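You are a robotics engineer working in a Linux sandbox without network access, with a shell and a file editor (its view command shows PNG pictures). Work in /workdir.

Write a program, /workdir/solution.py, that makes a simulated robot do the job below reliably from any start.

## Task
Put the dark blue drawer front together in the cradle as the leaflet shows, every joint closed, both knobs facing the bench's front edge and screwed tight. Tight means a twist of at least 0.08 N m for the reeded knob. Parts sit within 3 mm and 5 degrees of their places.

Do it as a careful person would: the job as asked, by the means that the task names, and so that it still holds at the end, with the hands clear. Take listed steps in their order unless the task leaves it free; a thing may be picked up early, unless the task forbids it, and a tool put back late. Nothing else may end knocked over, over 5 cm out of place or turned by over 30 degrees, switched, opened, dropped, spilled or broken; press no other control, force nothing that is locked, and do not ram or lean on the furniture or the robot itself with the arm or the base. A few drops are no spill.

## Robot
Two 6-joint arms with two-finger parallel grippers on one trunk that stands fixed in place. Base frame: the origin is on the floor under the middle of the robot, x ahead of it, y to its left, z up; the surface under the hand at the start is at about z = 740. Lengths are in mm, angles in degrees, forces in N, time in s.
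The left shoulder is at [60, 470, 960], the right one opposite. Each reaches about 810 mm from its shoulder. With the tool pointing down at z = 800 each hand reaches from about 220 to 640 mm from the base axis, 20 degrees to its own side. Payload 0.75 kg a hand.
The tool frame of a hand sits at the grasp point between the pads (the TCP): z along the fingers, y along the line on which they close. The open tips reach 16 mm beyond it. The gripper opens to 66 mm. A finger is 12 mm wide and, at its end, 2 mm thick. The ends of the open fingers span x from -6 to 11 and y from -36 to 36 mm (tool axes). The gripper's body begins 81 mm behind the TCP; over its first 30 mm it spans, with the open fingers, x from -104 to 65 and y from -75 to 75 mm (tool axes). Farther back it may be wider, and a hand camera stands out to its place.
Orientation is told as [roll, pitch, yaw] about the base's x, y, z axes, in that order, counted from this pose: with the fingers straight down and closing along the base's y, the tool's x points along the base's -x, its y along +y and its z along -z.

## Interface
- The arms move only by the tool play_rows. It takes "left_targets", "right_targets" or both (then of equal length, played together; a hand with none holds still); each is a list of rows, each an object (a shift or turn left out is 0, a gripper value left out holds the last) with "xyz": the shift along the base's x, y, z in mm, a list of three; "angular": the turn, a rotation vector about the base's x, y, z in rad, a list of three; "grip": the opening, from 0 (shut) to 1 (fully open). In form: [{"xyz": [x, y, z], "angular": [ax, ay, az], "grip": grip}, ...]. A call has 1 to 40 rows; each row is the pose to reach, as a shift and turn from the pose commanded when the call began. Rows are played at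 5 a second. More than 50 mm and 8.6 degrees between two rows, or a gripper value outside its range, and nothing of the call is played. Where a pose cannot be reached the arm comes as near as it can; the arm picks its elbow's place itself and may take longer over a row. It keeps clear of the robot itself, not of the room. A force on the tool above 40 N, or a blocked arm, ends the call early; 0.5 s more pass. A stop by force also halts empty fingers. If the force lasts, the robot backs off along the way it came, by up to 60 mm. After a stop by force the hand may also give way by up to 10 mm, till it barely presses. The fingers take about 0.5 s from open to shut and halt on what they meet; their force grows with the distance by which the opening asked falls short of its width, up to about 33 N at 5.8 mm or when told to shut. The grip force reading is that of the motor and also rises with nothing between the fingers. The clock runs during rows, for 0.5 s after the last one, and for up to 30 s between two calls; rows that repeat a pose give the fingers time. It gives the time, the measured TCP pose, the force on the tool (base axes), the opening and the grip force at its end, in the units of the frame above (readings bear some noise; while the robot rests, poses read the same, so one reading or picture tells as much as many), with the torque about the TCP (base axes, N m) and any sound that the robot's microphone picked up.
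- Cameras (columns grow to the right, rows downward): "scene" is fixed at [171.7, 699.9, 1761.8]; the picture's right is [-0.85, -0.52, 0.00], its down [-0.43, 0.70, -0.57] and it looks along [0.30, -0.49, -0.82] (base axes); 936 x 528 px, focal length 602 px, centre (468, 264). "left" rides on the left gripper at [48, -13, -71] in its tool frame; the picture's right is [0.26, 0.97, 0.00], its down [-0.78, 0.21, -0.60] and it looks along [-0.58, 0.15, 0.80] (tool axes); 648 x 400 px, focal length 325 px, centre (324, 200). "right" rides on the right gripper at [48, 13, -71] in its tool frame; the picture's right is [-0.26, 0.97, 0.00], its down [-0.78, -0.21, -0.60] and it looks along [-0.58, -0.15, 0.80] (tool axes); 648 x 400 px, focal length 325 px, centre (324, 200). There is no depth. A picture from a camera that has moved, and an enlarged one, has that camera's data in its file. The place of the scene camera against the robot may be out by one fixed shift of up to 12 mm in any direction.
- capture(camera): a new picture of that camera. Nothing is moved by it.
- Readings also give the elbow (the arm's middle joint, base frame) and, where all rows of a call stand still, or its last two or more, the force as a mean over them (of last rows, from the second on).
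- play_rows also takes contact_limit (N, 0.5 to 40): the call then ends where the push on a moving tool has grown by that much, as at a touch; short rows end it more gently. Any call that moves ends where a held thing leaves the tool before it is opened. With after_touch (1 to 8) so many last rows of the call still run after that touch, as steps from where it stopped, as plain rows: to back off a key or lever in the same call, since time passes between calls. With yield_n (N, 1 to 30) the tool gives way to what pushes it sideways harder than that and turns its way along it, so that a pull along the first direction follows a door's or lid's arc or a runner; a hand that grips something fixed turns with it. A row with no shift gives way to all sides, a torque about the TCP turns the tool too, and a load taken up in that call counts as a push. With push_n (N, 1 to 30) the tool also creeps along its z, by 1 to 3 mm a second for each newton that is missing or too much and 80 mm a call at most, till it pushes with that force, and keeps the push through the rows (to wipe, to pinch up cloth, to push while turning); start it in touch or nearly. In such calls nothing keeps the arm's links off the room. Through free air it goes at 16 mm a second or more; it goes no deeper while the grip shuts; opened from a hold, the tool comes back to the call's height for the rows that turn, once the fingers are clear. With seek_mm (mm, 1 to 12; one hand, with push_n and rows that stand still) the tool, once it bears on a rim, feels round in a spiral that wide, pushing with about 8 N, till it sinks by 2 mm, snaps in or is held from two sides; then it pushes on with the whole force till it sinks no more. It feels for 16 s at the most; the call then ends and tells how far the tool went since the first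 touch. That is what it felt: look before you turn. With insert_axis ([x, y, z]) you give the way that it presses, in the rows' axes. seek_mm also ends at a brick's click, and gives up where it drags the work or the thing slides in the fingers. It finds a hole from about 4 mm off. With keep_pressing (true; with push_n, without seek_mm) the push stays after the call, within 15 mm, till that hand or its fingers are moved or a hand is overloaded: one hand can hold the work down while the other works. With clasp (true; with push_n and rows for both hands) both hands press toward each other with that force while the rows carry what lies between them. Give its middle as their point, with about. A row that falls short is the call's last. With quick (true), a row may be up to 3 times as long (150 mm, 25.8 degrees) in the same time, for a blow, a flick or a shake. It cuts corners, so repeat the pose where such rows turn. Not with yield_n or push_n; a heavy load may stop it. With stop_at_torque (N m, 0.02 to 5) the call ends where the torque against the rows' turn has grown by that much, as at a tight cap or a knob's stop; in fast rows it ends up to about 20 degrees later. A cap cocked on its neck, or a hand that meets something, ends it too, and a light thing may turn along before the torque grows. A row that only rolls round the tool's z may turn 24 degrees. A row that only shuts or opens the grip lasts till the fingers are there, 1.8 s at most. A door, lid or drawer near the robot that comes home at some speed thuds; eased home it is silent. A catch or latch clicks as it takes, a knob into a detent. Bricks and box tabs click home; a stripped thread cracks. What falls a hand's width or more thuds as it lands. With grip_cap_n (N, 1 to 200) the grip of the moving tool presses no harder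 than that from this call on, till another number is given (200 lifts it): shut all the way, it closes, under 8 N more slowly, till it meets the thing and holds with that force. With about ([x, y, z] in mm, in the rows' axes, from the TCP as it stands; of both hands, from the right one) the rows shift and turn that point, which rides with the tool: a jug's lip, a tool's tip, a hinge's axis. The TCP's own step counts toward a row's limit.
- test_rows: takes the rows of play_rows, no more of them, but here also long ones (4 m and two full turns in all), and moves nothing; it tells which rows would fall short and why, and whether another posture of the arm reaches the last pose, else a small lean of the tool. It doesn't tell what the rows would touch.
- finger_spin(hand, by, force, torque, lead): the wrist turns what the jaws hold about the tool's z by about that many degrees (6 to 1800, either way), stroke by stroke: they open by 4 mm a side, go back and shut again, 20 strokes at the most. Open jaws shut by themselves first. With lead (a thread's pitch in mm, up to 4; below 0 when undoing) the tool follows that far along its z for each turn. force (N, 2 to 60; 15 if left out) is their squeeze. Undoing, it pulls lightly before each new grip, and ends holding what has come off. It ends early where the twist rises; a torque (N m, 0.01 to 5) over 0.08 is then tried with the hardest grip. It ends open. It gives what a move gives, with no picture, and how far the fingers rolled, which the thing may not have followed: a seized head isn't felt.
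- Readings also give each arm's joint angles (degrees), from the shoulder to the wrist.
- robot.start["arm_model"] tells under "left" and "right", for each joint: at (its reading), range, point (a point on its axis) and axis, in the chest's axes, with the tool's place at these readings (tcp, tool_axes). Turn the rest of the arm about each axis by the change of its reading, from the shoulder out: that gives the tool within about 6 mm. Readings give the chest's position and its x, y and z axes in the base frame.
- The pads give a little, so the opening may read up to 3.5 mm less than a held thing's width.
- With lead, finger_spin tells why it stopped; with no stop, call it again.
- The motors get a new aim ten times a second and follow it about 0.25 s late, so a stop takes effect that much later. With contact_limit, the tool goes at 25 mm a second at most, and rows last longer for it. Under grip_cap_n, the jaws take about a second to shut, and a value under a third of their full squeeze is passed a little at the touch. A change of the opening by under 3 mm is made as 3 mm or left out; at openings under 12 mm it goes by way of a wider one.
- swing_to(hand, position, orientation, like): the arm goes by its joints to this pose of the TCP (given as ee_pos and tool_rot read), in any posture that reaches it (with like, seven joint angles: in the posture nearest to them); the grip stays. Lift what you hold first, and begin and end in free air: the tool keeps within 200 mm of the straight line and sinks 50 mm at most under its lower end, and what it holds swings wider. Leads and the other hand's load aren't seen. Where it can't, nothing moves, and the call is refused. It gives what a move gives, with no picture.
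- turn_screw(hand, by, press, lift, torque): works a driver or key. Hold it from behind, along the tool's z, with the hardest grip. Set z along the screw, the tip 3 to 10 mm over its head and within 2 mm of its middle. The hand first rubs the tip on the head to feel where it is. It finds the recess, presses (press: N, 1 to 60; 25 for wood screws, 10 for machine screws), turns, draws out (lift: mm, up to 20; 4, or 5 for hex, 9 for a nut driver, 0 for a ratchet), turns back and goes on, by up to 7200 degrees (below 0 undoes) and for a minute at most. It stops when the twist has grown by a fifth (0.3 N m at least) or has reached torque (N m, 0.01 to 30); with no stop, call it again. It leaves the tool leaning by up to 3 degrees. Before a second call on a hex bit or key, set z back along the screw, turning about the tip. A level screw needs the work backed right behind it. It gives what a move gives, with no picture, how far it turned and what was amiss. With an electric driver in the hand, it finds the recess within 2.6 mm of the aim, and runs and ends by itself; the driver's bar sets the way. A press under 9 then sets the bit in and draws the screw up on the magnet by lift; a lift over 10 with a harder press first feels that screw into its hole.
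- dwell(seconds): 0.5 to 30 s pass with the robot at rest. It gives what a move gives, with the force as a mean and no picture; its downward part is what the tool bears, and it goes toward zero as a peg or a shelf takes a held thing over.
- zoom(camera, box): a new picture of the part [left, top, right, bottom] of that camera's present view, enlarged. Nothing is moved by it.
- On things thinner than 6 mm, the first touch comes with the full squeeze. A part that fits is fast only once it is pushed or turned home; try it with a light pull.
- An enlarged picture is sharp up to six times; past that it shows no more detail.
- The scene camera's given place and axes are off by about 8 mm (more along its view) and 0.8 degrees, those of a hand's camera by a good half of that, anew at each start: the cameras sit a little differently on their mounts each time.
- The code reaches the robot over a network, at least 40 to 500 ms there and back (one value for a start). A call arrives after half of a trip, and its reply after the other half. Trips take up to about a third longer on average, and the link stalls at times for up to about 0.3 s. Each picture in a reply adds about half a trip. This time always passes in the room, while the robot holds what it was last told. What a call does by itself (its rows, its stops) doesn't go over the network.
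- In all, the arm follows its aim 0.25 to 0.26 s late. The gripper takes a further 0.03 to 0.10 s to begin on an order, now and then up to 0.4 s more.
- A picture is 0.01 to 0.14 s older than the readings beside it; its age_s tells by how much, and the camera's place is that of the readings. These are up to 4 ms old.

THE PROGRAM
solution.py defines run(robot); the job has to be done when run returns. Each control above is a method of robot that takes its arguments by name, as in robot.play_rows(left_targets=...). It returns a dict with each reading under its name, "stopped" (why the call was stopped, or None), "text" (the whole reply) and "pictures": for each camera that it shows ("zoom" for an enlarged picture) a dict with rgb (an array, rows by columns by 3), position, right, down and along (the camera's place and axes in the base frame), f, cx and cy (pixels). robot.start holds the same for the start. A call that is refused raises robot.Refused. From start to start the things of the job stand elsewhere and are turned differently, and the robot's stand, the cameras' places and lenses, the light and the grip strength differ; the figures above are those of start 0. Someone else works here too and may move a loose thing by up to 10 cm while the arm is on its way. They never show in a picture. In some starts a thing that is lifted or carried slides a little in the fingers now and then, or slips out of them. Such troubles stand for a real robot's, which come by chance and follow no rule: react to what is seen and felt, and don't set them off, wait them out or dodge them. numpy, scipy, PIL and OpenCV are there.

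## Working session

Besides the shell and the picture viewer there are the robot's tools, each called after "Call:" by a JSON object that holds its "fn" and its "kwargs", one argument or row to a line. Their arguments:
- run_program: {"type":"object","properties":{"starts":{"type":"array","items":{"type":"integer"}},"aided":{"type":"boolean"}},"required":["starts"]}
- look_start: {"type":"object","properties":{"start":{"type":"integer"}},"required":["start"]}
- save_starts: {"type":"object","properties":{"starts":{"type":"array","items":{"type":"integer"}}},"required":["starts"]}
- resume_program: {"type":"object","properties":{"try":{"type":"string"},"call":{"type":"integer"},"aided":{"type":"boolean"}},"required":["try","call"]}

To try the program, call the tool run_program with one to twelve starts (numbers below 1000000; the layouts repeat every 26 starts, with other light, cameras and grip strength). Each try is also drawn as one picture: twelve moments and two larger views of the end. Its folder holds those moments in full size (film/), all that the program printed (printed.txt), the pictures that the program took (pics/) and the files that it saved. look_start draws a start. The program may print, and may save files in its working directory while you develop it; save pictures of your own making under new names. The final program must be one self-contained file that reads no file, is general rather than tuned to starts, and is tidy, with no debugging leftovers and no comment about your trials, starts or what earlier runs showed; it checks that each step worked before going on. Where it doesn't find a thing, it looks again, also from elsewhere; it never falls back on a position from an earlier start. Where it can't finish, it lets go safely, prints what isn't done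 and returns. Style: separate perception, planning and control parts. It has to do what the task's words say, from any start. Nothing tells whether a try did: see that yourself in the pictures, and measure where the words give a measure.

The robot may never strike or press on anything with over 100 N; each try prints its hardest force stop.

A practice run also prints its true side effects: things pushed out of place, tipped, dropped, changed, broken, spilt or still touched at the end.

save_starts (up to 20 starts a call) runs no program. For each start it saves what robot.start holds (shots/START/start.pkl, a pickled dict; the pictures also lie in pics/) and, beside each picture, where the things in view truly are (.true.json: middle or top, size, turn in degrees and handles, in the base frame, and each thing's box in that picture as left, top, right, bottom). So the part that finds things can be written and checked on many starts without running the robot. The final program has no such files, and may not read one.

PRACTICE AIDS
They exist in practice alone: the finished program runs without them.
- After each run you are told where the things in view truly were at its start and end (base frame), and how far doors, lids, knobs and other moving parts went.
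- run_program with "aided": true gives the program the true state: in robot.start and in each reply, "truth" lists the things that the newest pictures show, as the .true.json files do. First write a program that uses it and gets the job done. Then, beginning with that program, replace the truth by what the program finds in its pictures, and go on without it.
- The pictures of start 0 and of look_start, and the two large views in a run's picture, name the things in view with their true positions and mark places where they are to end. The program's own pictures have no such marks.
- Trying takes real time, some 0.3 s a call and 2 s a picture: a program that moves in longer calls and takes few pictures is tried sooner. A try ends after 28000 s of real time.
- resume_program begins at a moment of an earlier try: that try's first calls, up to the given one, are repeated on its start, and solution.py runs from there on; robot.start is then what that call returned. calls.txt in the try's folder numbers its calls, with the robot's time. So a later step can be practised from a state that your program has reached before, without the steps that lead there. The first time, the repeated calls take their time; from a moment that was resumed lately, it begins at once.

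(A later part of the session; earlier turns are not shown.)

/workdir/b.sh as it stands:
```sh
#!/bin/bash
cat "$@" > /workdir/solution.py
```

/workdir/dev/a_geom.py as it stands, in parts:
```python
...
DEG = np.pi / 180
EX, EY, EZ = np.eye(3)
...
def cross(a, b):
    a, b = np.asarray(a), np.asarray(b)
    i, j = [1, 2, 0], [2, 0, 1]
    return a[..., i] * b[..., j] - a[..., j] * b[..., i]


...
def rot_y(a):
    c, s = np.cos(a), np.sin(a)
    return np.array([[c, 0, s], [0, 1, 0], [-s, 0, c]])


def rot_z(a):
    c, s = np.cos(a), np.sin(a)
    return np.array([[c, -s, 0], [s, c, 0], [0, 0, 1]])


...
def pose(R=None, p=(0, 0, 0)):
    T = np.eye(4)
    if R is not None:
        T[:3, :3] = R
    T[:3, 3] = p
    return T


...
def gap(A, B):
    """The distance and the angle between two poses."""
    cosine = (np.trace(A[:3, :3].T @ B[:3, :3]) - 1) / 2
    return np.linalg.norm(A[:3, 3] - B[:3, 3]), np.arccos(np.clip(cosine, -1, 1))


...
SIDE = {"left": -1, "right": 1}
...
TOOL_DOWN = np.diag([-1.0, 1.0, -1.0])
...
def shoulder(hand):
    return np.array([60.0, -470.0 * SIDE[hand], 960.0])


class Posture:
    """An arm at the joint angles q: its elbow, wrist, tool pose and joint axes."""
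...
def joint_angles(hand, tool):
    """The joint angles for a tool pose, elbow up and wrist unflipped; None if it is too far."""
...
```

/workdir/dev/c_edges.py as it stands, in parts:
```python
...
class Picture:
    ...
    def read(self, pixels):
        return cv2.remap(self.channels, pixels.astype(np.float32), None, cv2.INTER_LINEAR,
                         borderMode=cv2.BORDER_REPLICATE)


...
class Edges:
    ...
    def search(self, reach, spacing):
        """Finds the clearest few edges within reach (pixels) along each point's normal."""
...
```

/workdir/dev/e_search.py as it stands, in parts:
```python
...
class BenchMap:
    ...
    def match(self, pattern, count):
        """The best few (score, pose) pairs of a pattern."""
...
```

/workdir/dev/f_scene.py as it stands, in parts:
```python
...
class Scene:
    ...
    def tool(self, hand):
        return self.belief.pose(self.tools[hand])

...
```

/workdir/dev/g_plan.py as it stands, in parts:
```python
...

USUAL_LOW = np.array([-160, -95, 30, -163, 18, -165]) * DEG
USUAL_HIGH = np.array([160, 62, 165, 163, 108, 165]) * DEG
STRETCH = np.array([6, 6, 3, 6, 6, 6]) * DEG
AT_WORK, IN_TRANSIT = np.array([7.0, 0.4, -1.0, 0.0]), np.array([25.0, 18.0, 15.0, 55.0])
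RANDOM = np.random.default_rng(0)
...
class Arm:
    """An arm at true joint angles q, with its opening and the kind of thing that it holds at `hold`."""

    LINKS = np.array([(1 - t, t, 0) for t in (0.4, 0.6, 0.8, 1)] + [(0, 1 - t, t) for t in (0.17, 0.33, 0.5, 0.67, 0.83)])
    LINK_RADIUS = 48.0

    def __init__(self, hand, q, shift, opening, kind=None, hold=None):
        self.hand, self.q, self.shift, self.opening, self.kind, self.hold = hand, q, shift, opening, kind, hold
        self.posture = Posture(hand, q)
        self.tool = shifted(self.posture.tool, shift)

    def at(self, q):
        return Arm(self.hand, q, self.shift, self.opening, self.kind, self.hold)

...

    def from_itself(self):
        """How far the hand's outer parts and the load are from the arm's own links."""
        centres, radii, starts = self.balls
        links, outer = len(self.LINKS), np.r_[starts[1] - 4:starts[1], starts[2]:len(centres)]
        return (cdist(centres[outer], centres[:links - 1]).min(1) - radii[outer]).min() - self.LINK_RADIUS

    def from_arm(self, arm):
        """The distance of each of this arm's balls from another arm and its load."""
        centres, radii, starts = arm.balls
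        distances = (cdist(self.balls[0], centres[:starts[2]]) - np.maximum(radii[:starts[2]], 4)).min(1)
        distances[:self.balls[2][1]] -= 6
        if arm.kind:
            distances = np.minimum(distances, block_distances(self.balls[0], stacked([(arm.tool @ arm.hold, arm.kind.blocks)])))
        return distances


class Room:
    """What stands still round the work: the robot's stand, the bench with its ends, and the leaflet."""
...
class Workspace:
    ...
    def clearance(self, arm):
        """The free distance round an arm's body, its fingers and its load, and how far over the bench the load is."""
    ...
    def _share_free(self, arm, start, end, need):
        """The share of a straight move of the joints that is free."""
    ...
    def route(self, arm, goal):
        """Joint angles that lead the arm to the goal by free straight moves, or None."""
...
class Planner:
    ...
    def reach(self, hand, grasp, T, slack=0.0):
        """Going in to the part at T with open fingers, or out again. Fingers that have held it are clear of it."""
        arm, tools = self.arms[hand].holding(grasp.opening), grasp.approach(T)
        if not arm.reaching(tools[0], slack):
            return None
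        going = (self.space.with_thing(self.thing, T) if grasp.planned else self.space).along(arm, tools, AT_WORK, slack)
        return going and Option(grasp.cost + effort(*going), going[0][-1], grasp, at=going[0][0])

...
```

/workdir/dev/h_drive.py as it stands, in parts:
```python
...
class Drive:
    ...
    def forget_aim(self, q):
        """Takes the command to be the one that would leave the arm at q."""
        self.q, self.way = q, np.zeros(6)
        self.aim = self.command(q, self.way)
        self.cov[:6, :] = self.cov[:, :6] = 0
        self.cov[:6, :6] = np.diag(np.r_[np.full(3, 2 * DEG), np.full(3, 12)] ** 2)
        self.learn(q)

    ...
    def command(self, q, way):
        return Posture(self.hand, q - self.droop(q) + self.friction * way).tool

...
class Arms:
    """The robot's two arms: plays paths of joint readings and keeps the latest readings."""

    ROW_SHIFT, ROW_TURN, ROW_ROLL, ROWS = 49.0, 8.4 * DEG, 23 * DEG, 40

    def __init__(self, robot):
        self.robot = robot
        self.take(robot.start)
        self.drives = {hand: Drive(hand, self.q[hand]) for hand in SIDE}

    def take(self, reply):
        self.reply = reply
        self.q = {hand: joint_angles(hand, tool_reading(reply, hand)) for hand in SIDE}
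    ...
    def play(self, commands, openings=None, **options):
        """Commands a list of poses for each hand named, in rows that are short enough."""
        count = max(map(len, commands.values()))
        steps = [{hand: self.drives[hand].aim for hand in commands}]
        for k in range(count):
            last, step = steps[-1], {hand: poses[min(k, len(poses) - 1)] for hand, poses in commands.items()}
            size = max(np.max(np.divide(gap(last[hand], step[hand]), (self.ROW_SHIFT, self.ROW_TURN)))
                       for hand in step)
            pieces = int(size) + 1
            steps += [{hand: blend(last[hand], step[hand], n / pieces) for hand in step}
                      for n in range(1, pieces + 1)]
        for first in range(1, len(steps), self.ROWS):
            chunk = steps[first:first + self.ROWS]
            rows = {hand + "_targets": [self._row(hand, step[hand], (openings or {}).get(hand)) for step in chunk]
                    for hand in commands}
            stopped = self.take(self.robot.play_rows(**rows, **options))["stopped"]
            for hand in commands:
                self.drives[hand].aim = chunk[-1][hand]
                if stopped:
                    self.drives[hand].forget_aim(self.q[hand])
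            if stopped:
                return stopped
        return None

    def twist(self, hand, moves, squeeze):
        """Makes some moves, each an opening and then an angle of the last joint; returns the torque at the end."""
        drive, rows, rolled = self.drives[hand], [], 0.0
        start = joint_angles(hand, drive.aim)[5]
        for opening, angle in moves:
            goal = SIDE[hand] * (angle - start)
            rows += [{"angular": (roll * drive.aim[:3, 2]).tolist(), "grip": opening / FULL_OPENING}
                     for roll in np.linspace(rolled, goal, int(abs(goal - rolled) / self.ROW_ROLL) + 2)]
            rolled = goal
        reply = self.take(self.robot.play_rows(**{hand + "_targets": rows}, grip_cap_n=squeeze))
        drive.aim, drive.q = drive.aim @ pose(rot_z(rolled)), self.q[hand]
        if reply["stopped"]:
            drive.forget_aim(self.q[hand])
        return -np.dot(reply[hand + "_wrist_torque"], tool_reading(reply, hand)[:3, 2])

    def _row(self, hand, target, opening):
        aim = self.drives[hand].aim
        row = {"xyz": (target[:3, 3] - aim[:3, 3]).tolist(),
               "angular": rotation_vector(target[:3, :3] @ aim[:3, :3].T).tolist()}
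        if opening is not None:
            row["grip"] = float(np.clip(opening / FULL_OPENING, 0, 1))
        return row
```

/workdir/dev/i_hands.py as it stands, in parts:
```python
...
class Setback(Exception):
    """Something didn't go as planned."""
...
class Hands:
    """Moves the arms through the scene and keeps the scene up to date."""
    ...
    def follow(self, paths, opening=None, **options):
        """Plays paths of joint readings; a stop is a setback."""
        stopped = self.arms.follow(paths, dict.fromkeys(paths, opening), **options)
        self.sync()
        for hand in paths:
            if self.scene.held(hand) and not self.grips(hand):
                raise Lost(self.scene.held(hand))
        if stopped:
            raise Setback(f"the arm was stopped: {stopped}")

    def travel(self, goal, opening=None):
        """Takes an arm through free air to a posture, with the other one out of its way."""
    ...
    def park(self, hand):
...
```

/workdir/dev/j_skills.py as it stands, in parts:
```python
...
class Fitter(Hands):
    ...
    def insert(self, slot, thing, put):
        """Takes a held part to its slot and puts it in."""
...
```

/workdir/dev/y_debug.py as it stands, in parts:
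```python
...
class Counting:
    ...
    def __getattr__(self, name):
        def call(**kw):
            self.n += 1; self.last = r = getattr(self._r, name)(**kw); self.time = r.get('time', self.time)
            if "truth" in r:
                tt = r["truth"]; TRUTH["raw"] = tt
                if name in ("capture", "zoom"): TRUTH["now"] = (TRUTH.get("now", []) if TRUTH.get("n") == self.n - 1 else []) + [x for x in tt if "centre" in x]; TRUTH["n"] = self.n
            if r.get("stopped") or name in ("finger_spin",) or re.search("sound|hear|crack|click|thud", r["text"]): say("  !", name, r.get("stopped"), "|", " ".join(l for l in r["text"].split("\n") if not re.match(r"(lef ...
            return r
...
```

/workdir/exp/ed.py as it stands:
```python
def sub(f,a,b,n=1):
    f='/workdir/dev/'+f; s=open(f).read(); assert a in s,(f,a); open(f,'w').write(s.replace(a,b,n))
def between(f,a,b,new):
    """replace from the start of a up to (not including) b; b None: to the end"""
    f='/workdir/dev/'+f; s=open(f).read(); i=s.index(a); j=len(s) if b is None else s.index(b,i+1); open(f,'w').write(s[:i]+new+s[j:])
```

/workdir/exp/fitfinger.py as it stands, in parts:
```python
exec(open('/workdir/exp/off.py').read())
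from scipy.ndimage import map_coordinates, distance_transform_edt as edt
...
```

```bash
cd /workdir && cat dev/b_parts.py
```

```text
# ======================================================================================
# Models: what things look like
# ======================================================================================

PAINT, WOOD, PLY, BENCH, BRASS, STEEL, ROBOT, GREEN, UNKNOWN = range(9)


def contrast_table():
    """Weights of the relative change in brightness, warmth and green on passing from one material to another."""
    table = np.zeros((9, 9, 3))
    pairs = {(PAINT, BENCH): (0.37, 0.58, 0.1), (PAINT, PLY): (0.38, 0.71, 0.14), (PAINT, WOOD): (0.2, 1.0, 0.22),
             (PAINT, BRASS): (0.06, 0.72, 0.64), (PAINT, STEEL): (0.36, 1.23, 0.35), (PAINT, GREEN): (0.33, 0.46, 0.81),
             (PAINT, ROBOT): (0.16, 2.07, 0.37), (PAINT, UNKNOWN): (0.27, 0.84, 0.42),
             (WOOD, BENCH): (-0.08, -1.82, -1.1), (WOOD, PLY): (0.13, -2.09, 0.36), (PLY, BENCH): (-0.67, -3.47, -2.05),
             (BRASS, BENCH): (-0.04, -0.97, 0), (BRASS, PLY): (0, -1.0, 0), (STEEL, PLY): (0.4, 1.0, 0),
             (ROBOT, BENCH): (0.5, 0, 0), (ROBOT, PLY): (0.5, 0.1, 0), (ROBOT, WOOD): (0.41, 1.23, 0.27),
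             (ROBOT, BRASS): (-0.04, 1.59, -1.22), (ROBOT, UNKNOWN): (0.5, 0, 0)}
    for (a, b), weights in pairs.items():
        table[a, b], table[b, a] = weights, -np.array(weights)
    return table


CONTRAST = contrast_table()


# ======================================================================================
# Models: the parts. Their axes are those of the finished front: x to its back, y to the left, z up.
# ======================================================================================

BENCH_Z, BENCH_FRONT = 740.0, 270.0
PLATE, RAIL_HEIGHT, UPRIGHT_HEIGHT, TENON, GROOVE = 12.0, 45.0, 100.0, 20.0, 10.0
STILE_Y, PANEL_Y, STUD, THREAD, PITCH, KNOB_WIDTH = 157.5, 78.75, 12.0, 5.0, 0.8, 30.0
HALF_TURN_X, HALF_TURN_Y, HALF_TURN_Z = (pose(np.diag(2 * axis - 1)) for axis in np.eye(3))
FACE_UP, FACE_DOWN, TOPPLED = rot_y(np.pi / 2), rot_y(-np.pi / 2), rot_y(13 * DEG)


class Kind:
    """A kind of thing: its shape, its mass in kg, the turns that leave it the same and the attitudes it can rest in."""

    def __init__(self, name, solids, mass=0.0, symmetries=(), rests=(FACE_UP,)):
        self.name, self.shape, self.mass, self.rests = name, Shape(solids), mass, rests
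        self.symmetries = [np.eye(4), *symmetries]
        self.blocks = [(s.centre, np.ptp(s.points, axis=0) / 2) for s in solids]
        self.probes = np.vstack([surface_points(*block) for block in self.blocks])


def surface_points(centre, half, spacing=24):
    """Points all over a box."""
    ticks = [np.linspace(-h, h, int(2 * h / spacing) + 2) for h in half]
    grid = np.array(list(itertools.product(*ticks)))
    return centre + grid[(np.abs(grid) >= half - 1e-9).any(1)]


def upright(name, low, high, symmetries):
    """A stile or muntin whose tenons reach from y = low to high. A stile's groove is on its +y side."""
    tenons = [box((7.8, high - low, TENON + 4), (0, (low + high) / 2, s * 58), WOOD, 1.2) for s in (-1, 1)]
    body = box((20, 45, UPRIGHT_HEIGHT), material=PAINT, bevel=1.2)
    return Kind(name, [body] + tenons, 0.055, symmetries, (FACE_UP, FACE_DOWN))


def cradle_solids():
    solids = [box((80, 410, PLATE), (0, 0, PLATE / 2), PLY, 1.8)]
    for s in (-1, 1):
        solids.append(box((60.5, 19.6, 26), (0, s * 190.4, 21), WOOD, 1.8))
        solids += [box((20, 70, 26), (t * 20.5, s * 125, 21), WOOD, 1.8) for t in (-1, 1)]
    return solids


RAIL = Kind("rail", [box((20, 360, RAIL_HEIGHT), material=PAINT, bevel=1.2)], 0.17, [HALF_TURN_Z],
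            (FACE_UP, FACE_DOWN, np.eye(3), rot_x(np.pi)))
STILE = upright("stile", -15.5, 12.5, [HALF_TURN_Y])
MUNTIN = upright("muntin", -12.5, 12.5, [HALF_TURN_X, HALF_TURN_Y, HALF_TURN_Z])
PANEL = Kind("panel", [box((8, 130, 118), material=PAINT, bevel=1.1), turned([(2.5, 4), (2.5, 4 + STUD)], STEEL, 12)],
             0.075, [HALF_TURN_X])
KNOB = Kind("knob", [turned([(6.5, 14.5), (13.5, 16), (15.3, 19), (15.3, 24.8), (12.2, 28.9)], BRASS, rims=(3, 4)),
                     turned([(11, 0), (11, 3), (6.5, 5)], BRASS), turned([(6.5, 5), (6.5, 14.5)], BRASS)],
            0.04, [pose(rot_x(turn * DEG)) for turn in range(30, 360, 30)], (FACE_UP, FACE_UP, TOPPLED, FACE_DOWN))
CRADLE = Kind("cradle", cradle_solids())
SHEET, SHEET_LEAN = np.array([420.0, 297.0]), rot_y(28 * DEG)
LEAFLET = Kind("leaflet", [box((190, *(SHEET + (30, 30))), (79, 0, SHEET[1] / 2))])
BENCH_TOP = Shape([box((700, 1900, 30), (BENCH_FRONT + 365, 0, BENCH_Z - 15), BENCH),
                   box((15, 1900, 30), (BENCH_FRONT + 7.5, 0, BENCH_Z - 15), GREEN)], 0)


# ======================================================================================
# Models: the robot's body
# ======================================================================================


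def finger_shape(side):
    """A finger in tool axes, shut. Only its blade is exact."""
    def section(back, thickness):
        return [(x, side * y, 16 - back) for x in (-1.5 - 0.35 * back, 8.5 + 0.211 * back)
                for y in (0.095 * back, thickness)]

    blade = section(0, 1.26) + section(44.1, 19.43) + section(64, 25.36)
    bulge = [(16.8 + 10.65 * np.cos(a), side * y, -50.1 + 10.65 * np.sin(a))
             for a in np.arange(-90, 60, 20) * DEG for y in (6.3 - np.sin(a), 25.1)]
    bulge += [(x, side * y, -35.7) for x in (0, 19) for y in (4.9, 22.1)] + [(0, side * 25.1, -60.8)]
    return Shape([Solid(blade, ROBOT), Solid(bulge, ROBOT), box((40, 35, 28), (0, side * 24.5, -67), ROBOT)], 1)


def finger_probes(side):
    """Points on the outline of a finger."""
    return np.array([(x, side * y, 16 - back) for back in (0, 8, 18, 30, 44, 58, 70)
                     for x in (-1.5 - 0.37 * back, 3.5, 8.5 + (0.22 if back < 50 else 0.3) * back)
                     for y in (0.095 * back, min(2 + 0.41 * back, 30))])


def hand_spheres(hand):
    """Rows of centre (tool axes) and radius that cover a hand behind its fingers."""
    y = 13 * SIDE[hand]
    return np.array([(0, k * 27, -88, 24) for k in range(-2, 3)]
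                    + [(0, 0, z, 42) for z in (-125, -155, -185)]
                    + [(-84, 0, -110, 29), (-52, 0, -120, 24), (54, y, -79, 15), (34, y, -88, 11)], float)


FINGERS = {side: finger_shape(side) for side in (-1, 1)}
FINGER_PROBES = {side: finger_probes(side) for side in (-1, 1)}
HAND_SPHERES = {hand: hand_spheres(hand) for hand in SIDE}
HAND_BODY = Shape([box((46, 156, 30), (0, 0, -93), ROBOT), box((76, 96, 140), (0, 0, -165), ROBOT),
                   box((84, 52, 62), (-72, 0, -113), ROBOT), box((46, 50, 18), (44, 0, -89), ROBOT)], 0)
FOREARM_BODY = Shape([box((90, 104, 400), (0, 0, 130), ROBOT)], 0)
UPPER_ARM_BODY = Shape([box((110, 100, 400), (-30, 0, 140), ROBOT)], 0)
PLATFORM = (np.array([-80, 0, 415.0]), np.array([255, 700, 415.0]))
ROBOT_BASE = Shape([box(2 * PLATFORM[1], PLATFORM[0], ROBOT)]
                   + [box((170, 170, 180), shoulder(hand) - 50 * EZ, ROBOT) for hand in SIDE], 0)
```

```bash
cd /workdir && cat > exp/q1.py <<'E'
import sys,re
exec(open('/workdir/exp/off.py').read())
np.set_printoptions(precision=0)
for l in open('runs/024_start0/reach.txt'):
    hand,st=l.split()[:2]; q=np.array(eval(l[l.index('['):l.index(']')+1]))*DEG
    q0=joint_angles(hand,pose(TOOL_DOWN,(300,shoulder(hand)[1],1030)))
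    T0=Posture(hand,q0).tool
    mx=max(gap(T0,Posture(hand,q0+(q-q0)*k/40).tool)[1] for k in range(41))/DEG
    P=Posture(hand,q); w=P.wrist-P.shoulder; rad=w[:2]@(rot_z(SIDE[hand]*q[0])@EX)[:2]
    if st=='BAD' and mx<172: print(hand[0],q/DEG,'turn %.0f'%mx,'rad %.0f'%rad,'wz %.0f'%w[2],'tool',(P.tool[:3,3]-P.shoulder)*(1,-SIDE[hand],1),l.split('|')[1].strip()[8:])
E
python3 exp/q1.py | sort -t']' -k3 | cut -c1-190
```

```text
r [-27. -71. 130.  62.  88. 120.] turn 139 rad -7 wz 310 tool [ 124. -134.  234.] at its end (1 is at the shoulder) short by 6.0 mm and 2.0 degrees
r [-37. -56.  99.  98.  76. -12.] turn 106 rad -6 wz 435 tool [ 122. -148.  488.] can't take that pose from this posture short by 10.0 mm and 2.0 degrees
r [-20. -43.  75.  33.  45.  66.] turn 125 rad -4 wz 515 tool [187. -14. 572.] can't take that pose from this posture short by 11.0 mm and 2.0 degrees
r [-21. -57. 101.  92.  76.  88.] turn 119 rad -8 wz 428 tool [  91. -173.  466.] can't take that pose from this posture short by 13.0 mm and 2.0 degrees
r [-28. -41.  70.  49.  93.  90.] turn 106 rad -10 wz 528 tool [158. -86. 455.] can't take that pose from this posture short by 13.0 mm and 2.0 degrees
r [-29. -37.  61. -14.  88.  83.] turn 132 rad -9 wz 550 tool [127. 125. 478.] can't take that pose from this posture short by 14.0 mm and 4.0 degrees
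r [-27. -50.  88.  14.  56.  70.] turn 121 rad -10 wz 476 tool [183.  49. 468.] can't take that pose from this posture short by 15.0 mm and 3.0 degrees
r [ 25. -69. 126. 139.  46. -88.] turn 154 rad -7 wz 327 tool [   5. -107.  493.] can't take that pose from this posture short by 16.0 mm and 3.0 degrees
r [-31. -34.  54. 144.  37. 131.] turn 162 rad -11 wz 564 tool [ -4. -84. 747.] can't take that pose from this posture short by 18.0 mm and 5.0 degrees
r [  4. -58. 104.  88.  67.  93.] turn 117 rad -12 wz 420 tool [  35. -187.  469.] can't take that pose from this posture short by 20.0 mm and 4.0 degrees
r [  8. -53.  92.  31.  61.  82.] turn 103 rad -15 wz 461 tool [ 147. -113.  441.] can't take that pose from this posture short by 23.0 mm and 5.0 degrees
r [-27. -39.  64.  11.  49.  58.] turn 125 rad -13 wz 543 tool [171.  54. 597.] can't take that pose from this posture short by 24.0 mm and 4.0 degrees
r [  5. -60. 106.  68.  73.  55.] turn 91 rad -14 wz 411 tool [  63. -182.  401.] can't take that pose from this posture short by 25.0 mm and 4.0 degrees
r [ -9. -35.  57.  84.  43.  36.] turn 131 rad -12 wz 558 tool [  76. -124.  688.] can't take that pose from this posture short by 27.0 mm and 4.0 degrees
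r [-23. -63. 116.   5.  47. -27.] turn 81 rad -3 wz 371 tool [183.  64. 338.] can't take that pose from this posture short by 3.0 mm and 1.0 degrees
r [ -9. -66. 123.  93.  49. -28.] turn 114 rad 0 wz 342 tool [ 128. -131.  421.] can't take that pose from this posture short by 4.0 mm and 1.0 degrees
r [-34. -72. 132. 126. 106.  46.] turn 111 rad -6 wz 299 tool [  -4. -191.  368.] can't take that pose from this posture short by 4.0 mm and 1.0 degrees
r [ -5. -42.  73. -40.  88.  25.] turn 84 rad -0 wz 519 tool [124. 138. 445.] can't take that pose from this posture short by 5.0 mm and 1.0 degrees
r [ -53.  -67.  122.   75.   46. -101.] turn 109 rad -4 wz 343 tool [191.  21. 390.] can't take that pose from this posture short by 5.0 mm and 2.0 degrees
r [-35. -58. 105.  16.  87.  55.] turn 94 rad -4 wz 415 tool [141.  32. 282.] can't take that pose from this posture short by 5.0 mm and 2.0 degrees
r [ 12. -66. 121.  47.  50. -19.] turn 90 rad -4 wz 347 tool [ 134. -143.  336.] can't take that pose from this posture short by 6.0 mm and 1.0 degrees
r [-29. -58. 105.  30.  67.  48.] turn 97 rad -4 wz 412 tool [186.  -1. 349.] can't take that pose from this posture short by 7.0 mm and 2.0 degrees
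r [ 21. -29.  47.  67.  41. -63.] turn 153 rad 0 wz 576 tool [  46. -147.  704.] can't take that pose from this posture short by 8.0 mm and 1.0 degrees
r [-24. -42.  73. -28.  47. -53.] turn 106 rad -2 wz 521 tool [135. 136. 571.] can't take that pose from this posture short by 8.0 mm and 1.0 degrees
l [  3. -49.  87. 101.  75. 148.] turn 134 rad -4 wz 479 tool [ -10. -189.  544.] can't take that pose from this posture short by 8.0 mm and 2.0 degrees
r [-30. -62. 112.  56.  40. -71.] turn 106 rad -5 wz 386 tool [190. -13. 429.] can't take that pose from this posture short by 8.0 mm and 2.0 degrees
l [-22. -52.  92.  -3.  66.  57.] turn 105 rad -6 wz 462 tool [168.  80. 408.] can't take that pose from this posture short by 9.0 mm and 2.0 degrees
r [ -2. -55.  98.  54.  49. -38.] turn 106 rad -4 wz 441 tool [ 155. -117.  476.] can't take that pose from this posture short by 9.0 mm and 2.0 degrees
l [  -6.  -85.  161. -113.   97.    8.] turn 116 rad -2 wz 161 tool [-65. 176. 230.] would meet the robot's body short by 10.0 mm and 3.0 degrees
l [-36. -79. 109.  73.  89.  28.] turn 84 rad -130 wz 376 tool [  48. -200.  349.] would meet the robot's body short by 11.0 mm and 1.0 degrees
r [-24. -81.  48. 121. 101. 131.] turn 88 rad -450 wz 358 tool [-403. -360.  271.] would meet the robot's body short by 12.0 mm and 1.0 degrees
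r [-36. -78.  97.   2.  71. 118.] turn 161 rad -185 wz 402 tool [ 16.   3. 402.] would meet the robot's body short by 12.0 mm and 3.0 degrees
l [ 56. -83.  76. -20.  61.  16.] turn 126 rad -332 wz 391 tool [-51. 184. 508.] would meet the robot's body short by 13.0 mm and 2.0 degrees
r [  26.  -81.  148. -152.   82.    8.] turn 151 rad -11 wz 222 tool [ -7. 106. 394.] would meet the robot's body short by 14.0 mm and 4.0 degrees
r [ -21.  -82.  115.   37.   53. -109.] turn 129 rad -125 wz 353 tool [ 80. -71. 384.] would meet the robot's body short by 14.0 mm and 4.0 degrees
l [  15.  -85.  109.  -90.  103. -116.] turn 95 rad -169 wz 359 tool [-131.  237.  317.] would meet the robot's body short by 15.0 mm and 2.0 degrees
r [ -53.  -78.   46.  -54.  106. -119.] turn 94 rad -438 wz 378 tool [-312. -154.  390.] would meet the robot's body short by 18.0 mm and 2.0 degrees
l [ 13. -85.  84. -48.  58. 109.] turn 164 rad -299 wz 385 tool [-155.  165.  494.] would meet the robot's body short by 18.0 mm and 4.0 degrees
r [   8.  -85.  102. -108.   32.  -21.] turn 150 rad -206 wz 373 tool [-172.  124.  545.] would meet the robot's body short by 19.0 mm and 3.0 degrees
l [-13. -84.  47. -68.  94. -23.] turn 128 rad -473 wz 329 tool [-436.   91.  364.] would meet the robot's body short by 20.0 mm and 2.0 degrees
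r [ 97.  17.  80.  92.  88. -46.] turn 148 rad 442 wz 231 tool [-251. -425.  239.] would meet the robot's body short by 20.0 mm and 4.0 degrees
r [-32. -80.  52.  32.  84.  47.] turn 121 rad -426 wz 375 tool [-187. -241.  473.] would meet the robot's body short by 22.0 mm and 2.0 degrees
r [ -24.  -82.   64.   55.   74. -103.] turn 167 rad -377 wz 389 tool [-200. -262.  473.] would meet the robot's body short by 22.0 mm and 5.0 degrees
l [107.  35.  53.  28. 104.  71.] turn 49 rad 522 wz 216 tool [-224. -430.   45.] would meet the robot's body short by 23.0 mm and 2.0 degrees
r [-39. -79.  46.  45. 106.  56.] turn 101 rad -449 wz 365 tool [-152. -297.  394.] would meet the robot's body short by 25.0 mm and 2.0 degrees
r [  4. -86.  72. 133. 100.  30.] turn 128 rad -367 wz 373 tool [-498. -110.  308.] would meet the robot's body short by 28.0 mm and 4.0 degrees
l [-41. -79. 157.  42.  53.   1.] turn 81 rad 10 wz 180 tool [185.  20.  91.] would meet the robot's body short by 3.0 mm and 4.0 degrees
l [ -39.  -77.  107. -136.   60.  -24.] turn 153 rad -127 wz 385 tool [-219.  -26.  534.] would meet the robot's body short by 4.0 mm and 1.0 degrees
l [ 57. -82. 156. -96.  46.  64.] turn 108 rad -2 wz 186 tool [188. -29. 241.] would meet the robot's body short by 4.0 mm and 1.0 degrees
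l [ 70. -25. 161.  50.  74. -16.] turn 75 rad 135 wz 80 tool [-108. -130.  -45.] would meet the robot's body short by 4.0 mm and 1.0 degrees
l [ 97. -87. 115.  16.  54.  75.] turn 102 rad -156 wz 341 tool [-49. -30. 374.] would meet the robot's body short by 4.0 mm and 1.0 degrees
r [-52. -78. 157.  12.  83. -49.] turn 22 rad 13 wz 179 tool [79. 33. -6.] would meet the robot's body short by 4.0 mm and 1.0 degrees
r [108.  -2.  57. 137.  23. 112.] turn 154 rad 298 wz 472 tool [-180. -381.  622.] would meet the robot's body short by 4.0 mm and 2.0 degrees
l [ 76. -87. 126.  22.  92.  10.] turn 91 rad -108 wz 309 tool [-65. -48. 187.] would meet the robot's body short by 5.0 mm and 1.0 degrees
r [-40. -77.  92.  57.  82.  45.] turn 97 rad -205 wz 415 tool [  34. -187.  414.] would meet the robot's body short by 6.0 mm and 1.0 degrees
r [-41. -77. 115.  12.  52.   2.] turn 97 rad -93 wz 360 tool [100.  43. 360.] would meet the robot's body short by 6.0 mm and 1.0 degrees
l [ 93. -68. 145.   2. 102. 118.] turn 25 rad 37 wz 234 tool [ -7. -37.  34.] would meet the robot's body short by 7.0 mm and 1.0 degrees
l [   0.  -84.  102. -115.  104.   64.] turn 169 rad -202 wz 375 tool [-294.  177.  353.] would meet the robot's body short by 7.0 mm and 2.0 degrees
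l [ 52. -39. 147.  -7.  95. -10.] turn 67 rad 144 wz 180 tool [ 60. -39.  -3.] would meet the robot's body short by 7.0 mm and 3.0 degrees
l [ -29.  -80.  122.   -3.   92. -106.] turn 86 rad -84 wz 332 tool [ 47.  37. 193.] would meet the robot's body short by 8.0 mm and 3.0 degrees
l [-20. -82. 116. -53.  76. -67.] turn 85 rad -118 wz 351 tool [-48. 147. 324.] would meet the robot's body short by 9.0 mm and 1.0 degrees
l [  5. -85. 103.  63.  61. 116.] turn 125 rad -199 wz 372 tool [-105. -148.  439.] would meet the robot's body short by 9.0 mm and 2.0 degrees
```

```bash
cd /workdir && cat > exp/q2.py <<'E'
import sys,re
exec(open('/workdir/exp/off.py').read())
np.set_printoptions(precision=0)
Q=[]
for f in glob.glob('runs/02[0-2]_*/log.txt')+glob.glob('runs/01[89]_*/log.txt'):
    for l in open(f):
        m=re.search(r'(PICK|INSERT).* (left|right) .*q \[([^\]]*)\]',l)
        if m:
            q=np.array(m.group(3).split(),float)*DEG; P=Posture(m.group(2),q); w=P.wrist-P.shoulder
            t=P.tool[:3,3]-P.shoulder
            Q.append(np.r_[q/DEG,np.hypot(*w[:2]),w[2],np.hypot(*t[:2]),t[2],t[0]])
Q=np.array(Q); print(len(Q))
for p in (0,1,5,50,95,99,100): print(p,np.percentile(Q,p,axis=0))
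q0=joint_angles('left',pose(TOOL_DOWN,(300,470,1030))); print(q0/DEG)
for x,y in ((330,470),(280,220),(280,520),(280,600),(280,400)): print(x,y,joint_angles('left',pose(rot_y(12*DEG)@TOOL_DOWN,(x,y,1030)))/DEG)
E
python3 exp/q2.py
```

```text
662
0 [ -32.    5.   33. -131.   22. -150.  261.  -73.  253. -173.  237.]
1 [ -29.   11.   44. -122.   31. -136.  276.  -67.  272. -162.  246.]
5 [ -11.   13.   51. -109.   39. -115.  308.  -22.  306. -157.  261.]
50 [  38.   33.   90.    0.   54.   89.  465.   44.  519. -137.  399.]
95 [ 67.  52. 130.  36.  82. 137. 557. 203. 639.  59. 514.]
99 [ 71.  55. 137.  48.  86. 147. 571. 287. 670. 100. 541.]
100 [ 72.  60. 140. 103.  90. 151. 584. 296. 735. 108. 586.]
[ -0. -22. 118.  -0.  84.  -0.]
330 470 [ -0.  -9. 106.  -0.  94.  -0.]
280 220 [44.  1. 96.  8. 92. 43.]
280 520 [-11. -17. 115.  -2.  94. -11.]
280 600 [-26. -12. 110.  -5.  93. -26.]
280 400 [ 15. -16. 114.   3.  94.  15.]
```

```bash
cd /workdir && ls runs | tr '\n' ' '; ls runs/022_start14 | grep -v look | head -30; head -c 1200 runs/022_start14/calls.txt; grep -l "out of reach" runs/02*/calls.txt runs/023*/* 2>/dev/null | head; grep -h "out of reach" runs/023*/*.txt | head -5 | cut -c1-600
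```

```text
003_start0 004_start0 005_start0 006_start18 006_start22 006_start3 006_start7 007_start3 008_start0 009_start0 009_start1 009_start12 009_start4 010_start20 010_start3 011_start3 011_start5 011_start7 011_start8 012_start3 012_start5 012_start7 012_start8 013_start7 014_start7 015_start7 016_start0 017_start7 018_start0 018_start1 018_start10 018_start12 018_start13 018_start17 018_start2 018_start20 018_start23 018_start4 018_start6 018_start9 019_start10 019_start13 019_start9 020_start0 020_start1 020_start11 020_start12 020_start17 020_start2 020_start3 020_start4 020_start5 020_start6 020_start7 020_start8 021_start3 022_start14 022_start15 022_start16 022_start17 022_start18 022_start19 022_start20 022_start21 022_start22 022_start23 022_start24 022_start25 023_start0 024_start0 calls.txt
film.png
log.txt
printed.txt
solution.py
state0109_t170.70.pkl
survey0011.pkl
survey0021.pkl
survey0123.pkl
1 4.2 s play_rows
2 4.3 s capture
3 4.5 s capture
4 4.6 s capture
5 7.3 s play_rows
6 7.4 s capture
7 7.5 s capture
8 10.4 s play_rows
9 10.5 s capture
10 10.7 s capture
11 10.9 s capture
12 30.1 s play_rows
13 32.5 s play_rows
14 32.6 s capture
15 32.7 s capture
16 32.9 s capture
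17 36.0 s play_rows
18 38.6 s play_rows
19 38.7 s capture
20 38.9 s capture
21 39.0 s capture
22 53.3 s play_rows
23 53.4 s capture
24 57.1 s play_rows
25 57.2 s capture
26 61.7 s play_rows
27 61.8 s capture
28 63.1 s dwell
29 70.0 s play_rows
30 70.1 s capture
31 71.4 s play_rows
32 71.5 s capture
33 72.8 s play_rows
34 74.0 s play_rows
35 75.9 s play_rows
36 76.0 s capture
37 78.4 s play_rows
38 78.5 s capture
39 79.6 s play_rows
40 85.8 s play_rows
41 85.9 s capture
42 86.1 s capture
43 87.2 s play_rows
44 88.0 s play_rows
45 88.2 s capture
46 88.3 s capture
47 89.7 s play_rows
48 90.7 s play_rows
49 90.8 s capture
50 90.9 s capture
51 92.5 s play_rows
52 92.6 s capture
53 92.7 s capture
54 93.7 s play_rows
55 94.5 s play_rows
56 95.7 s play_rows
57 97.7 s play_rows
58 97.8 s capture
59 97.9 s capture
60 99.2 s dwell
61 109.8 s play_rows
62 109.9 s capture
63 111.2 s play_rows
64 111.4 s capture
65 112runs/023_start0/printed.txt
into other 2.2 [342.1, 74.3, 1045.5] [2.6, -1.1, 2.7] [55.4, 28.5, 0.0, 51.9, -2.3, 101.2, 57.7] stopped in row 9 (left hand): the force on the tool passed its limit at 40 N (the readings are from after the stop) (hand on the other arm); the commanded pose is now the measured one ['left hand out of reach, approached as far as the arm can', "left joints allow a turn about the tool's z of", 'stops so far', 'truth']
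    left hand out of reach, approached as far as the arm can: row 8 (row 8: the arm would meet the other arm; short by 24.0 mm and 0.0 degrees) | left joints allow a turn about the tool's z of: [230.0, -110.0] | stops so far: 1, the hardest at 40 N | stopped in row 9 (left hand): the force on the tool passed its limit at 40 N (the readings are from after the stop) (hand on the other arm); the commanded pose is now the measured one
far 8.1 [555.9, 275.9, 1052.5] [1.2, -1.3, 2.2] [22.0, 47.7, 0.0, 15.7, -1.8, 115.9, 23.3] None ['left hand out of reach, approached as far as the arm can', "left joints allow a turn about the tool's z of", 'stops so far', 'truth']
    left hand out of reach, approached as far as the arm can: row 7 (row 7: the arm is stretched; short by 25.0 mm and 0.0 degrees) | left joints allow a turn about the tool's z of: [190.0, -150.0] | stops so far: 1, the hardest at 40 N
left hand out of reach, approached as far as the arm can: row 8 (row 8: joint 5 at its end (1 is at the shoulder); short by 1.0 mm and 6.0 degrees)
```

```bash
cd /workdir && cat > /tmp/e1.py <<'E'
import sys; sys.path.insert(0,'/workdir/exp')
from ed import *
sub('h_drive.py','''    ROW_SHIFT, ROW_TURN, ROW_ROLL, ROWS = 49.0, 8.4 * DEG, 23 * DEG, 40
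''','''    ROW_SHIFT, ROW_TURN, ROW_ROLL, ROWS, CALL_TURN = 49.0, 8.4 * DEG, 23 * DEG, 40, 140 * DEG
    SHORT = "out of reach"
''')
between('h_drive.py','''        for first in range(1, len(steps), self.ROWS):''','''    def twist(''','''        del steps[0]
        while steps:
            chunk = list(itertools.takewhile(
                lambda step: all(gap(self.drives[hand].aim, step[hand])[1] < self.CALL_TURN for hand in step),
                steps[:self.ROWS]))
            del steps[:len(chunk)]
            rows = {hand + "_targets": [self._row(hand, step[hand], (openings or {}).get(hand)) for step in chunk]
                    for hand in commands}
            stopped = self._stop(self.take(self.robot.play_rows(**rows, **options)))
            for hand in commands:
                self.drives[hand].aim = chunk[-1][hand]
                if stopped:
                    self.drives[hand].forget_aim(self.q[hand])
            if stopped:
                return stopped
        return None

''')
sub('h_drive.py','''        if reply["stopped"]:
            drive.forget_aim''','''        if self._stop(reply):
            drive.forget_aim''')
sub('h_drive.py','''    def _row(self''','''    def _stop(self, reply):
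        """Why a call ended before its last row was reached, or None."""
        return reply["stopped"] or (self.SHORT if self.SHORT in reply["text"] else None)

    def _row(self''')
sub('i_hands.py','''        """Plays paths of joint readings; a stop is a setback."""''','''        """Plays paths of joint readings. A stop is a setback, unless the arm only falls a little short of the end."""''')
sub('i_hands.py','''        if stopped:
            raise Setback(f"the arm was stopped: {stopped}")''','''        left = max(np.abs(path[-1] - self.arms.q[hand]).max() for hand, path in paths.items())
        if stopped and not (stopped == Arms.SHORT and left < 5 * DEG):
            raise Setback(f"the arm was stopped: {stopped}")''')
sub('g_plan.py','''USUAL_LOW = np.array([-160, -95, 30, -163, 18, -165]) * DEG
USUAL_HIGH = np.array([160, 62, 165, 163, 108, 165]) * DEG''','''USUAL_LOW = np.array([-95, -52, 30, -163, 18, -165]) * DEG
USUAL_HIGH = np.array([97, 62, 165, 163, 108, 165]) * DEG''')
sub('g_plan.py','''    LINK_RADIUS = 48.0
''','''    LINK_RADIUS, SHOULDER_RADIUS, LEAST_REACH = 48.0, 125.0, 70.0
''')
between('g_plan.py','''    def from_itself(self):''','''    def from_arm(''','''    def from_itself(self):
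        """How far the hand and its load are from the robot's own body, and the wrist from being over the shoulder."""
        (centres, radii, starts), posture, links = self.balls, self.posture, len(self.LINKS)
        outer, end = np.r_[starts[1] - 4:starts[1], starts[2]:len(centres)], starts[2] + 1e4 * bool(self.kind)
        from_links = (cdist(centres[outer], centres[:links - 1]).min(1) - radii[outer]).min() - self.LINK_RADIUS
        from_trunk = np.minimum(np.linalg.norm(centres - posture.shoulder, axis=1) - self.SHOULDER_RADIUS, centres[:, 0])
        reach = (posture.wrist - posture.shoulder) @ cross(posture.axes[1], EZ)
        return min(from_links, (from_trunk - radii)[links:int(end)].min(), reach - self.LEAST_REACH)

''')
sub('y_debug.py','''re.search("sound|hear|crack|click|thud", r["text"])''','''re.search("sound|hear|crack|click|thud|out of reach", r["text"])''')
sub('y_debug.py','''if not re.match(r"(left|right|time|chest)", l))[:420])''','''if "out of reach" in l or not re.match(r"(left|right|time|chest)", l))[:420])''')
E
python3 /tmp/e1.py; grep -n "1e4" dev/*.py
```

```text
dev/g_plan.py:65:        centres = np.vstack([centres, apply(self.tool @ self.hold, self.kind.probes) if self.kind else [1e4 * EZ]])
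dev/g_plan.py:73:        outer, end = np.r_[starts[1] - 4:starts[1], starts[2]:len(centres)], starts[2] + 1e4 * bool(self.kind)
```

```bash
cd /workdir && cat > /tmp/e1.py <<'E'
import sys; sys.path.insert(0,'/workdir/exp')
from ed import *
sub('g_plan.py','else [1e4 * EZ]])','else [1e4 * (EX + EZ)]])')
sub('g_plan.py','''        outer, end = np.r_[starts[1] - 4:starts[1], starts[2]:len(centres)], starts[2] + 1e4 * bool(self.kind)
''','''        outer = np.r_[starts[1] - 4:starts[1], starts[2]:len(centres)]
''')
sub('g_plan.py','(from_trunk - radii)[links:int(end)].min()','(from_trunk - radii)[links:].min()')
E
python3 /tmp/e1.py; cat > exp/q3.py <<'E'
import sys,re
exec(open('/workdir/exp/off.py').read())
np.set_printoptions(precision=0)
for l in open('runs/024_start0/reach.txt'):
    hand,st=l.split()[:2]; q=np.array(eval(l[l.index('['):l.index(']')+1]))*DEG
    q0=joint_angles(hand,pose(TOOL_DOWN,(300,shoulder(hand)[1],1030)))
    T0=Posture(hand,q0).tool
    mx=max(gap(T0,Posture(hand,q0+(q-q0)*k/40).tool)[1] for k in range(41))/DEG
    a=Arm(hand,q,np.zeros(3),66)
    if st=='BAD' and mx<172 and (q>USUAL_LOW).all() and (q<USUAL_HIGH).all(): print(q/DEG,round(a.from_itself()))
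V=[]
for f in glob.glob('runs/02[0-2]_*/log.txt')+glob.glob('runs/01[89]_*/log.txt'):
    for l in open(f):
        m=re.search(r'(PICK|INSERT).* (left|right) .*q \[([^\]]*)\]',l)
        if m: V.append(Arm(m.group(2),np.array(m.group(3).split(),float)*DEG,np.zeros(3),66).from_itself())
print(np.percentile(V,[0,1,5,50,100]), Arm(hand,q0,np.zeros(3),66).from_itself())
E
python3 exp/q3.py; cat > exp/probe_reach.py <<'E'


def run(robot):
    import re
    np.set_printoptions(precision=0, suppress=True, linewidth=200)
    H = Hands(robot); H.room = Room(H.room.middle, pose(None, (3000, 0, 0)))
    for h in SIDE: H.park(h)
    out = open("reach.txt", "w")
    for hand in SIDE:
        arm, space = H.arm(hand), H.space(); n = 0
        while n < 300:
            q = RANDOM.uniform(USUAL_LOW - STRETCH, USUAL_HIGH + STRETCH)
            c = space.clearance(arm.at(q))
            if (c < AT_WORK).any(): continue
            if space._share_free(arm, arm.q, q, AT_WORK) < 1: continue
            path = [arm.q + (q - arm.q) * k / 38 for k in range(1, 39)]
            if max(gap(arm.tool, arm.at(p).tool)[1] for p in path) > 150 * DEG: continue
            n += 1
            rows = [H.arms._row(hand, H.arms.drives[hand].command(p, np.zeros(6)), None) for p in path]
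            try: t = robot.test_rows(**{hand + "_targets": rows})["text"]
            except robot.Refused as e: t = "REFUSED " + str(e)
            m = re.search(r"\(row (\d+): ([^;]*); (short[^;)]*)", t)
            k = int(m.group(1)) - 1 if m else 37
            print(hand, "BAD" if m else "ok", (path[k] / DEG).round().tolist(), "|", m.group(2) + " " + m.group(3) if m else t[:60], file=out, flush=True)
    # real long moves
    for hand in SIDE:
        for _ in range(8):
            arm, space = H.arm(hand), H.space()
            while True:
                q = RANDOM.uniform(USUAL_LOW, USUAL_HIGH); q[0] = RANDOM.uniform(-30, 60) * DEG
                if (space.clearance(arm.at(q)) > IN_TRANSIT + 50).all() and arm.at(q).tool[2, 3] > 1000 and space.route(arm, q): break
            try: H.travel(arm.at(q)); msg = ""
            except Setback as e: msg = str(e)
            print("move", hand, arm.q / DEG, q / DEG, "err", (H.arm(hand).q - q) / DEG, msg, file=out, flush=True)
        H.park(hand)
E
./b.sh dev/[a-i]_*.py exp/probe_reach.py
```

```text
[  3. -49.  87. 101.  75. 148.] -74
[ 52. -39. 147.  -7.  95. -10.] -76
[-22. -52.  92.  -3.  66.  57.] -76
[ 70. -25. 161.  50.  74. -16.] -82
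[-20. -43.  75.  33.  45.  66.] -74
[-28. -41.  70.  49.  93.  90.] -80
[-27. -50.  88.  14.  56.  70.] -80
[ 97.  17.  80.  92.  88. -46.] -210
[ -5. -42.  73. -40.  88.  25.] -70
[-29. -37.  61. -14.  88.  83.] -79
[ -9. -35.  57.  84.  43.  36.] -82
[-27. -39.  64.  11.  49.  58.] -83
[ 21. -29.  47.  67.  41. -63.] -70
[-31. -34.  54. 144.  37. 131.] -81
[-24. -42.  73. -28.  47. -53.] -72
[ 37.  46.  53.  88. 122.] 75.73988711689543
```

Call:
{"fn": "run_program", "kwargs": {
  "starts": [0],
  "aided": true
}}

```text
start 0: the program ran to its end; ended at 200 s after 631 calls; force stops 0; side effects: none; picture: runs/025_start0/film.png
truly, at the start (base frame, mm): frame rail middle [394.0, 100.0, 762.0], turned -88.0 degrees; frame rail middle [310.0, 102.0, 750.0], turned -88.0 degrees; frame stile middle [320.0, 384.0, 750.0], turned 2.0 degrees; frame muntin middle [412.0, 423.0, 750.0], turned 5.0 degrees; frame stile middle [496.0, 386.0, 750.0], turned 1.0 degrees; infill panel middle [569.0, -10.0, 756.0], turned 87.0 degrees; infill panel middle [391.0, -352.0, 750.0], turned 55.0 degrees; reeded knob middle [556.0, 391.0, 754.0], turned 169.0 degrees; reeded knob middle [459.0, -138.0, 754.0], turned -161.0 degrees
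truly, at the end (base frame, mm): frame rail middle [394.0, 100.0, 762.0], turned -88.0 degrees; frame rail middle [310.0, 102.0, 750.0], turned -88.0 degrees; frame stile middle [320.0, 384.0, 750.0], turned 2.0 degrees; frame muntin middle [412.0, 423.0, 750.0], turned 5.0 degrees; frame stile middle [496.0, 386.0, 750.0], turned 1.0 degrees; infill panel middle [569.0, -10.0, 756.0], turned 87.0 degrees; infill panel middle [391.0, -352.0, 750.0], turned 55.0 degrees; reeded knob middle [556.0, 391.0, 754.0], turned 169.0 degrees; reeded knob middle [459.0, -138.0, 754.0], turned -161.0 degrees
```

```bash
cd /workdir; grep -c ok runs/025_start0/reach.txt; grep -v " ok " runs/025_start0/reach.txt | cut -c1-200
```

```text
600
move left [  1. -22. 119.  -0.  84.   0.] [  41.    4.   35. -150.   57.  124.] err [-0.  1. -1.  0. -0.  0.] 
move left [  40.    4.   35. -149.   57.  124.] [-20.  -3.  55. 124.  83.   4.] err [ 0. -0.  0. -0. -0. -0.] 
move left [-20.  -3.  56. 124.  82.   4.] [ 19.  20.  95. 129.  87.  83.] err [-0. -0. -0.  0.  0.  0.] 
move left [ 19.  19.  95. 129.  87.  83.] [ -25.   25.   78.  112.   50. -156.] err [-0. -0.  0. -1. -0.  0.] 
move left [ -25.   25.   78.  112.   50. -156.] [  11.    1.  105. -111.   59.  -62.] err [ 0.  0.  0. -0.  0.  0.] 
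move left [  11.    1.  105. -111.   59.  -62.] [-16.  12.  94.  89.  80.  66.] err [-0.  0. -1. -0.  1.  0.] 
move left [-17.  12.  93.  89.  80.  66.] [ -28.  -40.  117.  159.   71. -116.] err [ 0. -0.  0.  0.  0. -0.] 
move left [ -28.  -40.  117.  159.   71. -116.] [-7.  6. 65. 78. 38. 37.] err [-0.  0. -0.  0. -0.  0.] 
move right [  1. -23. 119.  -0.  83.   1.] [ 3. 13. 78. 90. 78. 46.] err [-0.  0.  0. -0.  0. -0.] 
move right [ 2. 13. 78. 90. 78. 46.] [ -1.  31.  91. 134.  49. -43.] err [-0. -1.  0. -0.  0.  0.] 
move right [ -2.  30.  92. 133.  50. -43.] [30. 12. 40. -6. 37.  3.] err [-0.  0.  0.  0. -0. -0.] 
move right [30. 13. 40. -6. 37.  3.] [ 57.  11.  85. -60.  23.  86.] err [-0.  0.  0. -0. -1.  0.] 
move right [ 57.  11.  86. -61.  22.  86.] [  58.  -12.   70. -139.   99.   77.] err [ 0. -0. -1. -0.  0. -0.] 
move right [  58.  -13.   70. -139.   99.   77.] [ -23.  -23.   91.  114.   44. -141.] err [ 1. -0.  0.  0. -1. -1.] 
move right [ -22.  -23.   91.  114.   43. -141.] [  41.   14.   65. -124.   21.  -80.] err [ 0. -0. -0.  2. -0. -2.] 
move right [  41.   14.   64. -122.   21.  -82.] [  59.    7.  117. -132.   76.  -69.] err [-0. -0.  0. -1. -0.  1.] 
```

```bash
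cd /workdir && df -h . | tail -1; ./b.sh dev/[a-z]_*.py && python3 -c "import ast;ast.parse(open('solution.py').read())" && rm -rf dev_026 && cp -r dev dev_026
```

```text
/dev/vda        252G  9.1G   73G  12% /
```

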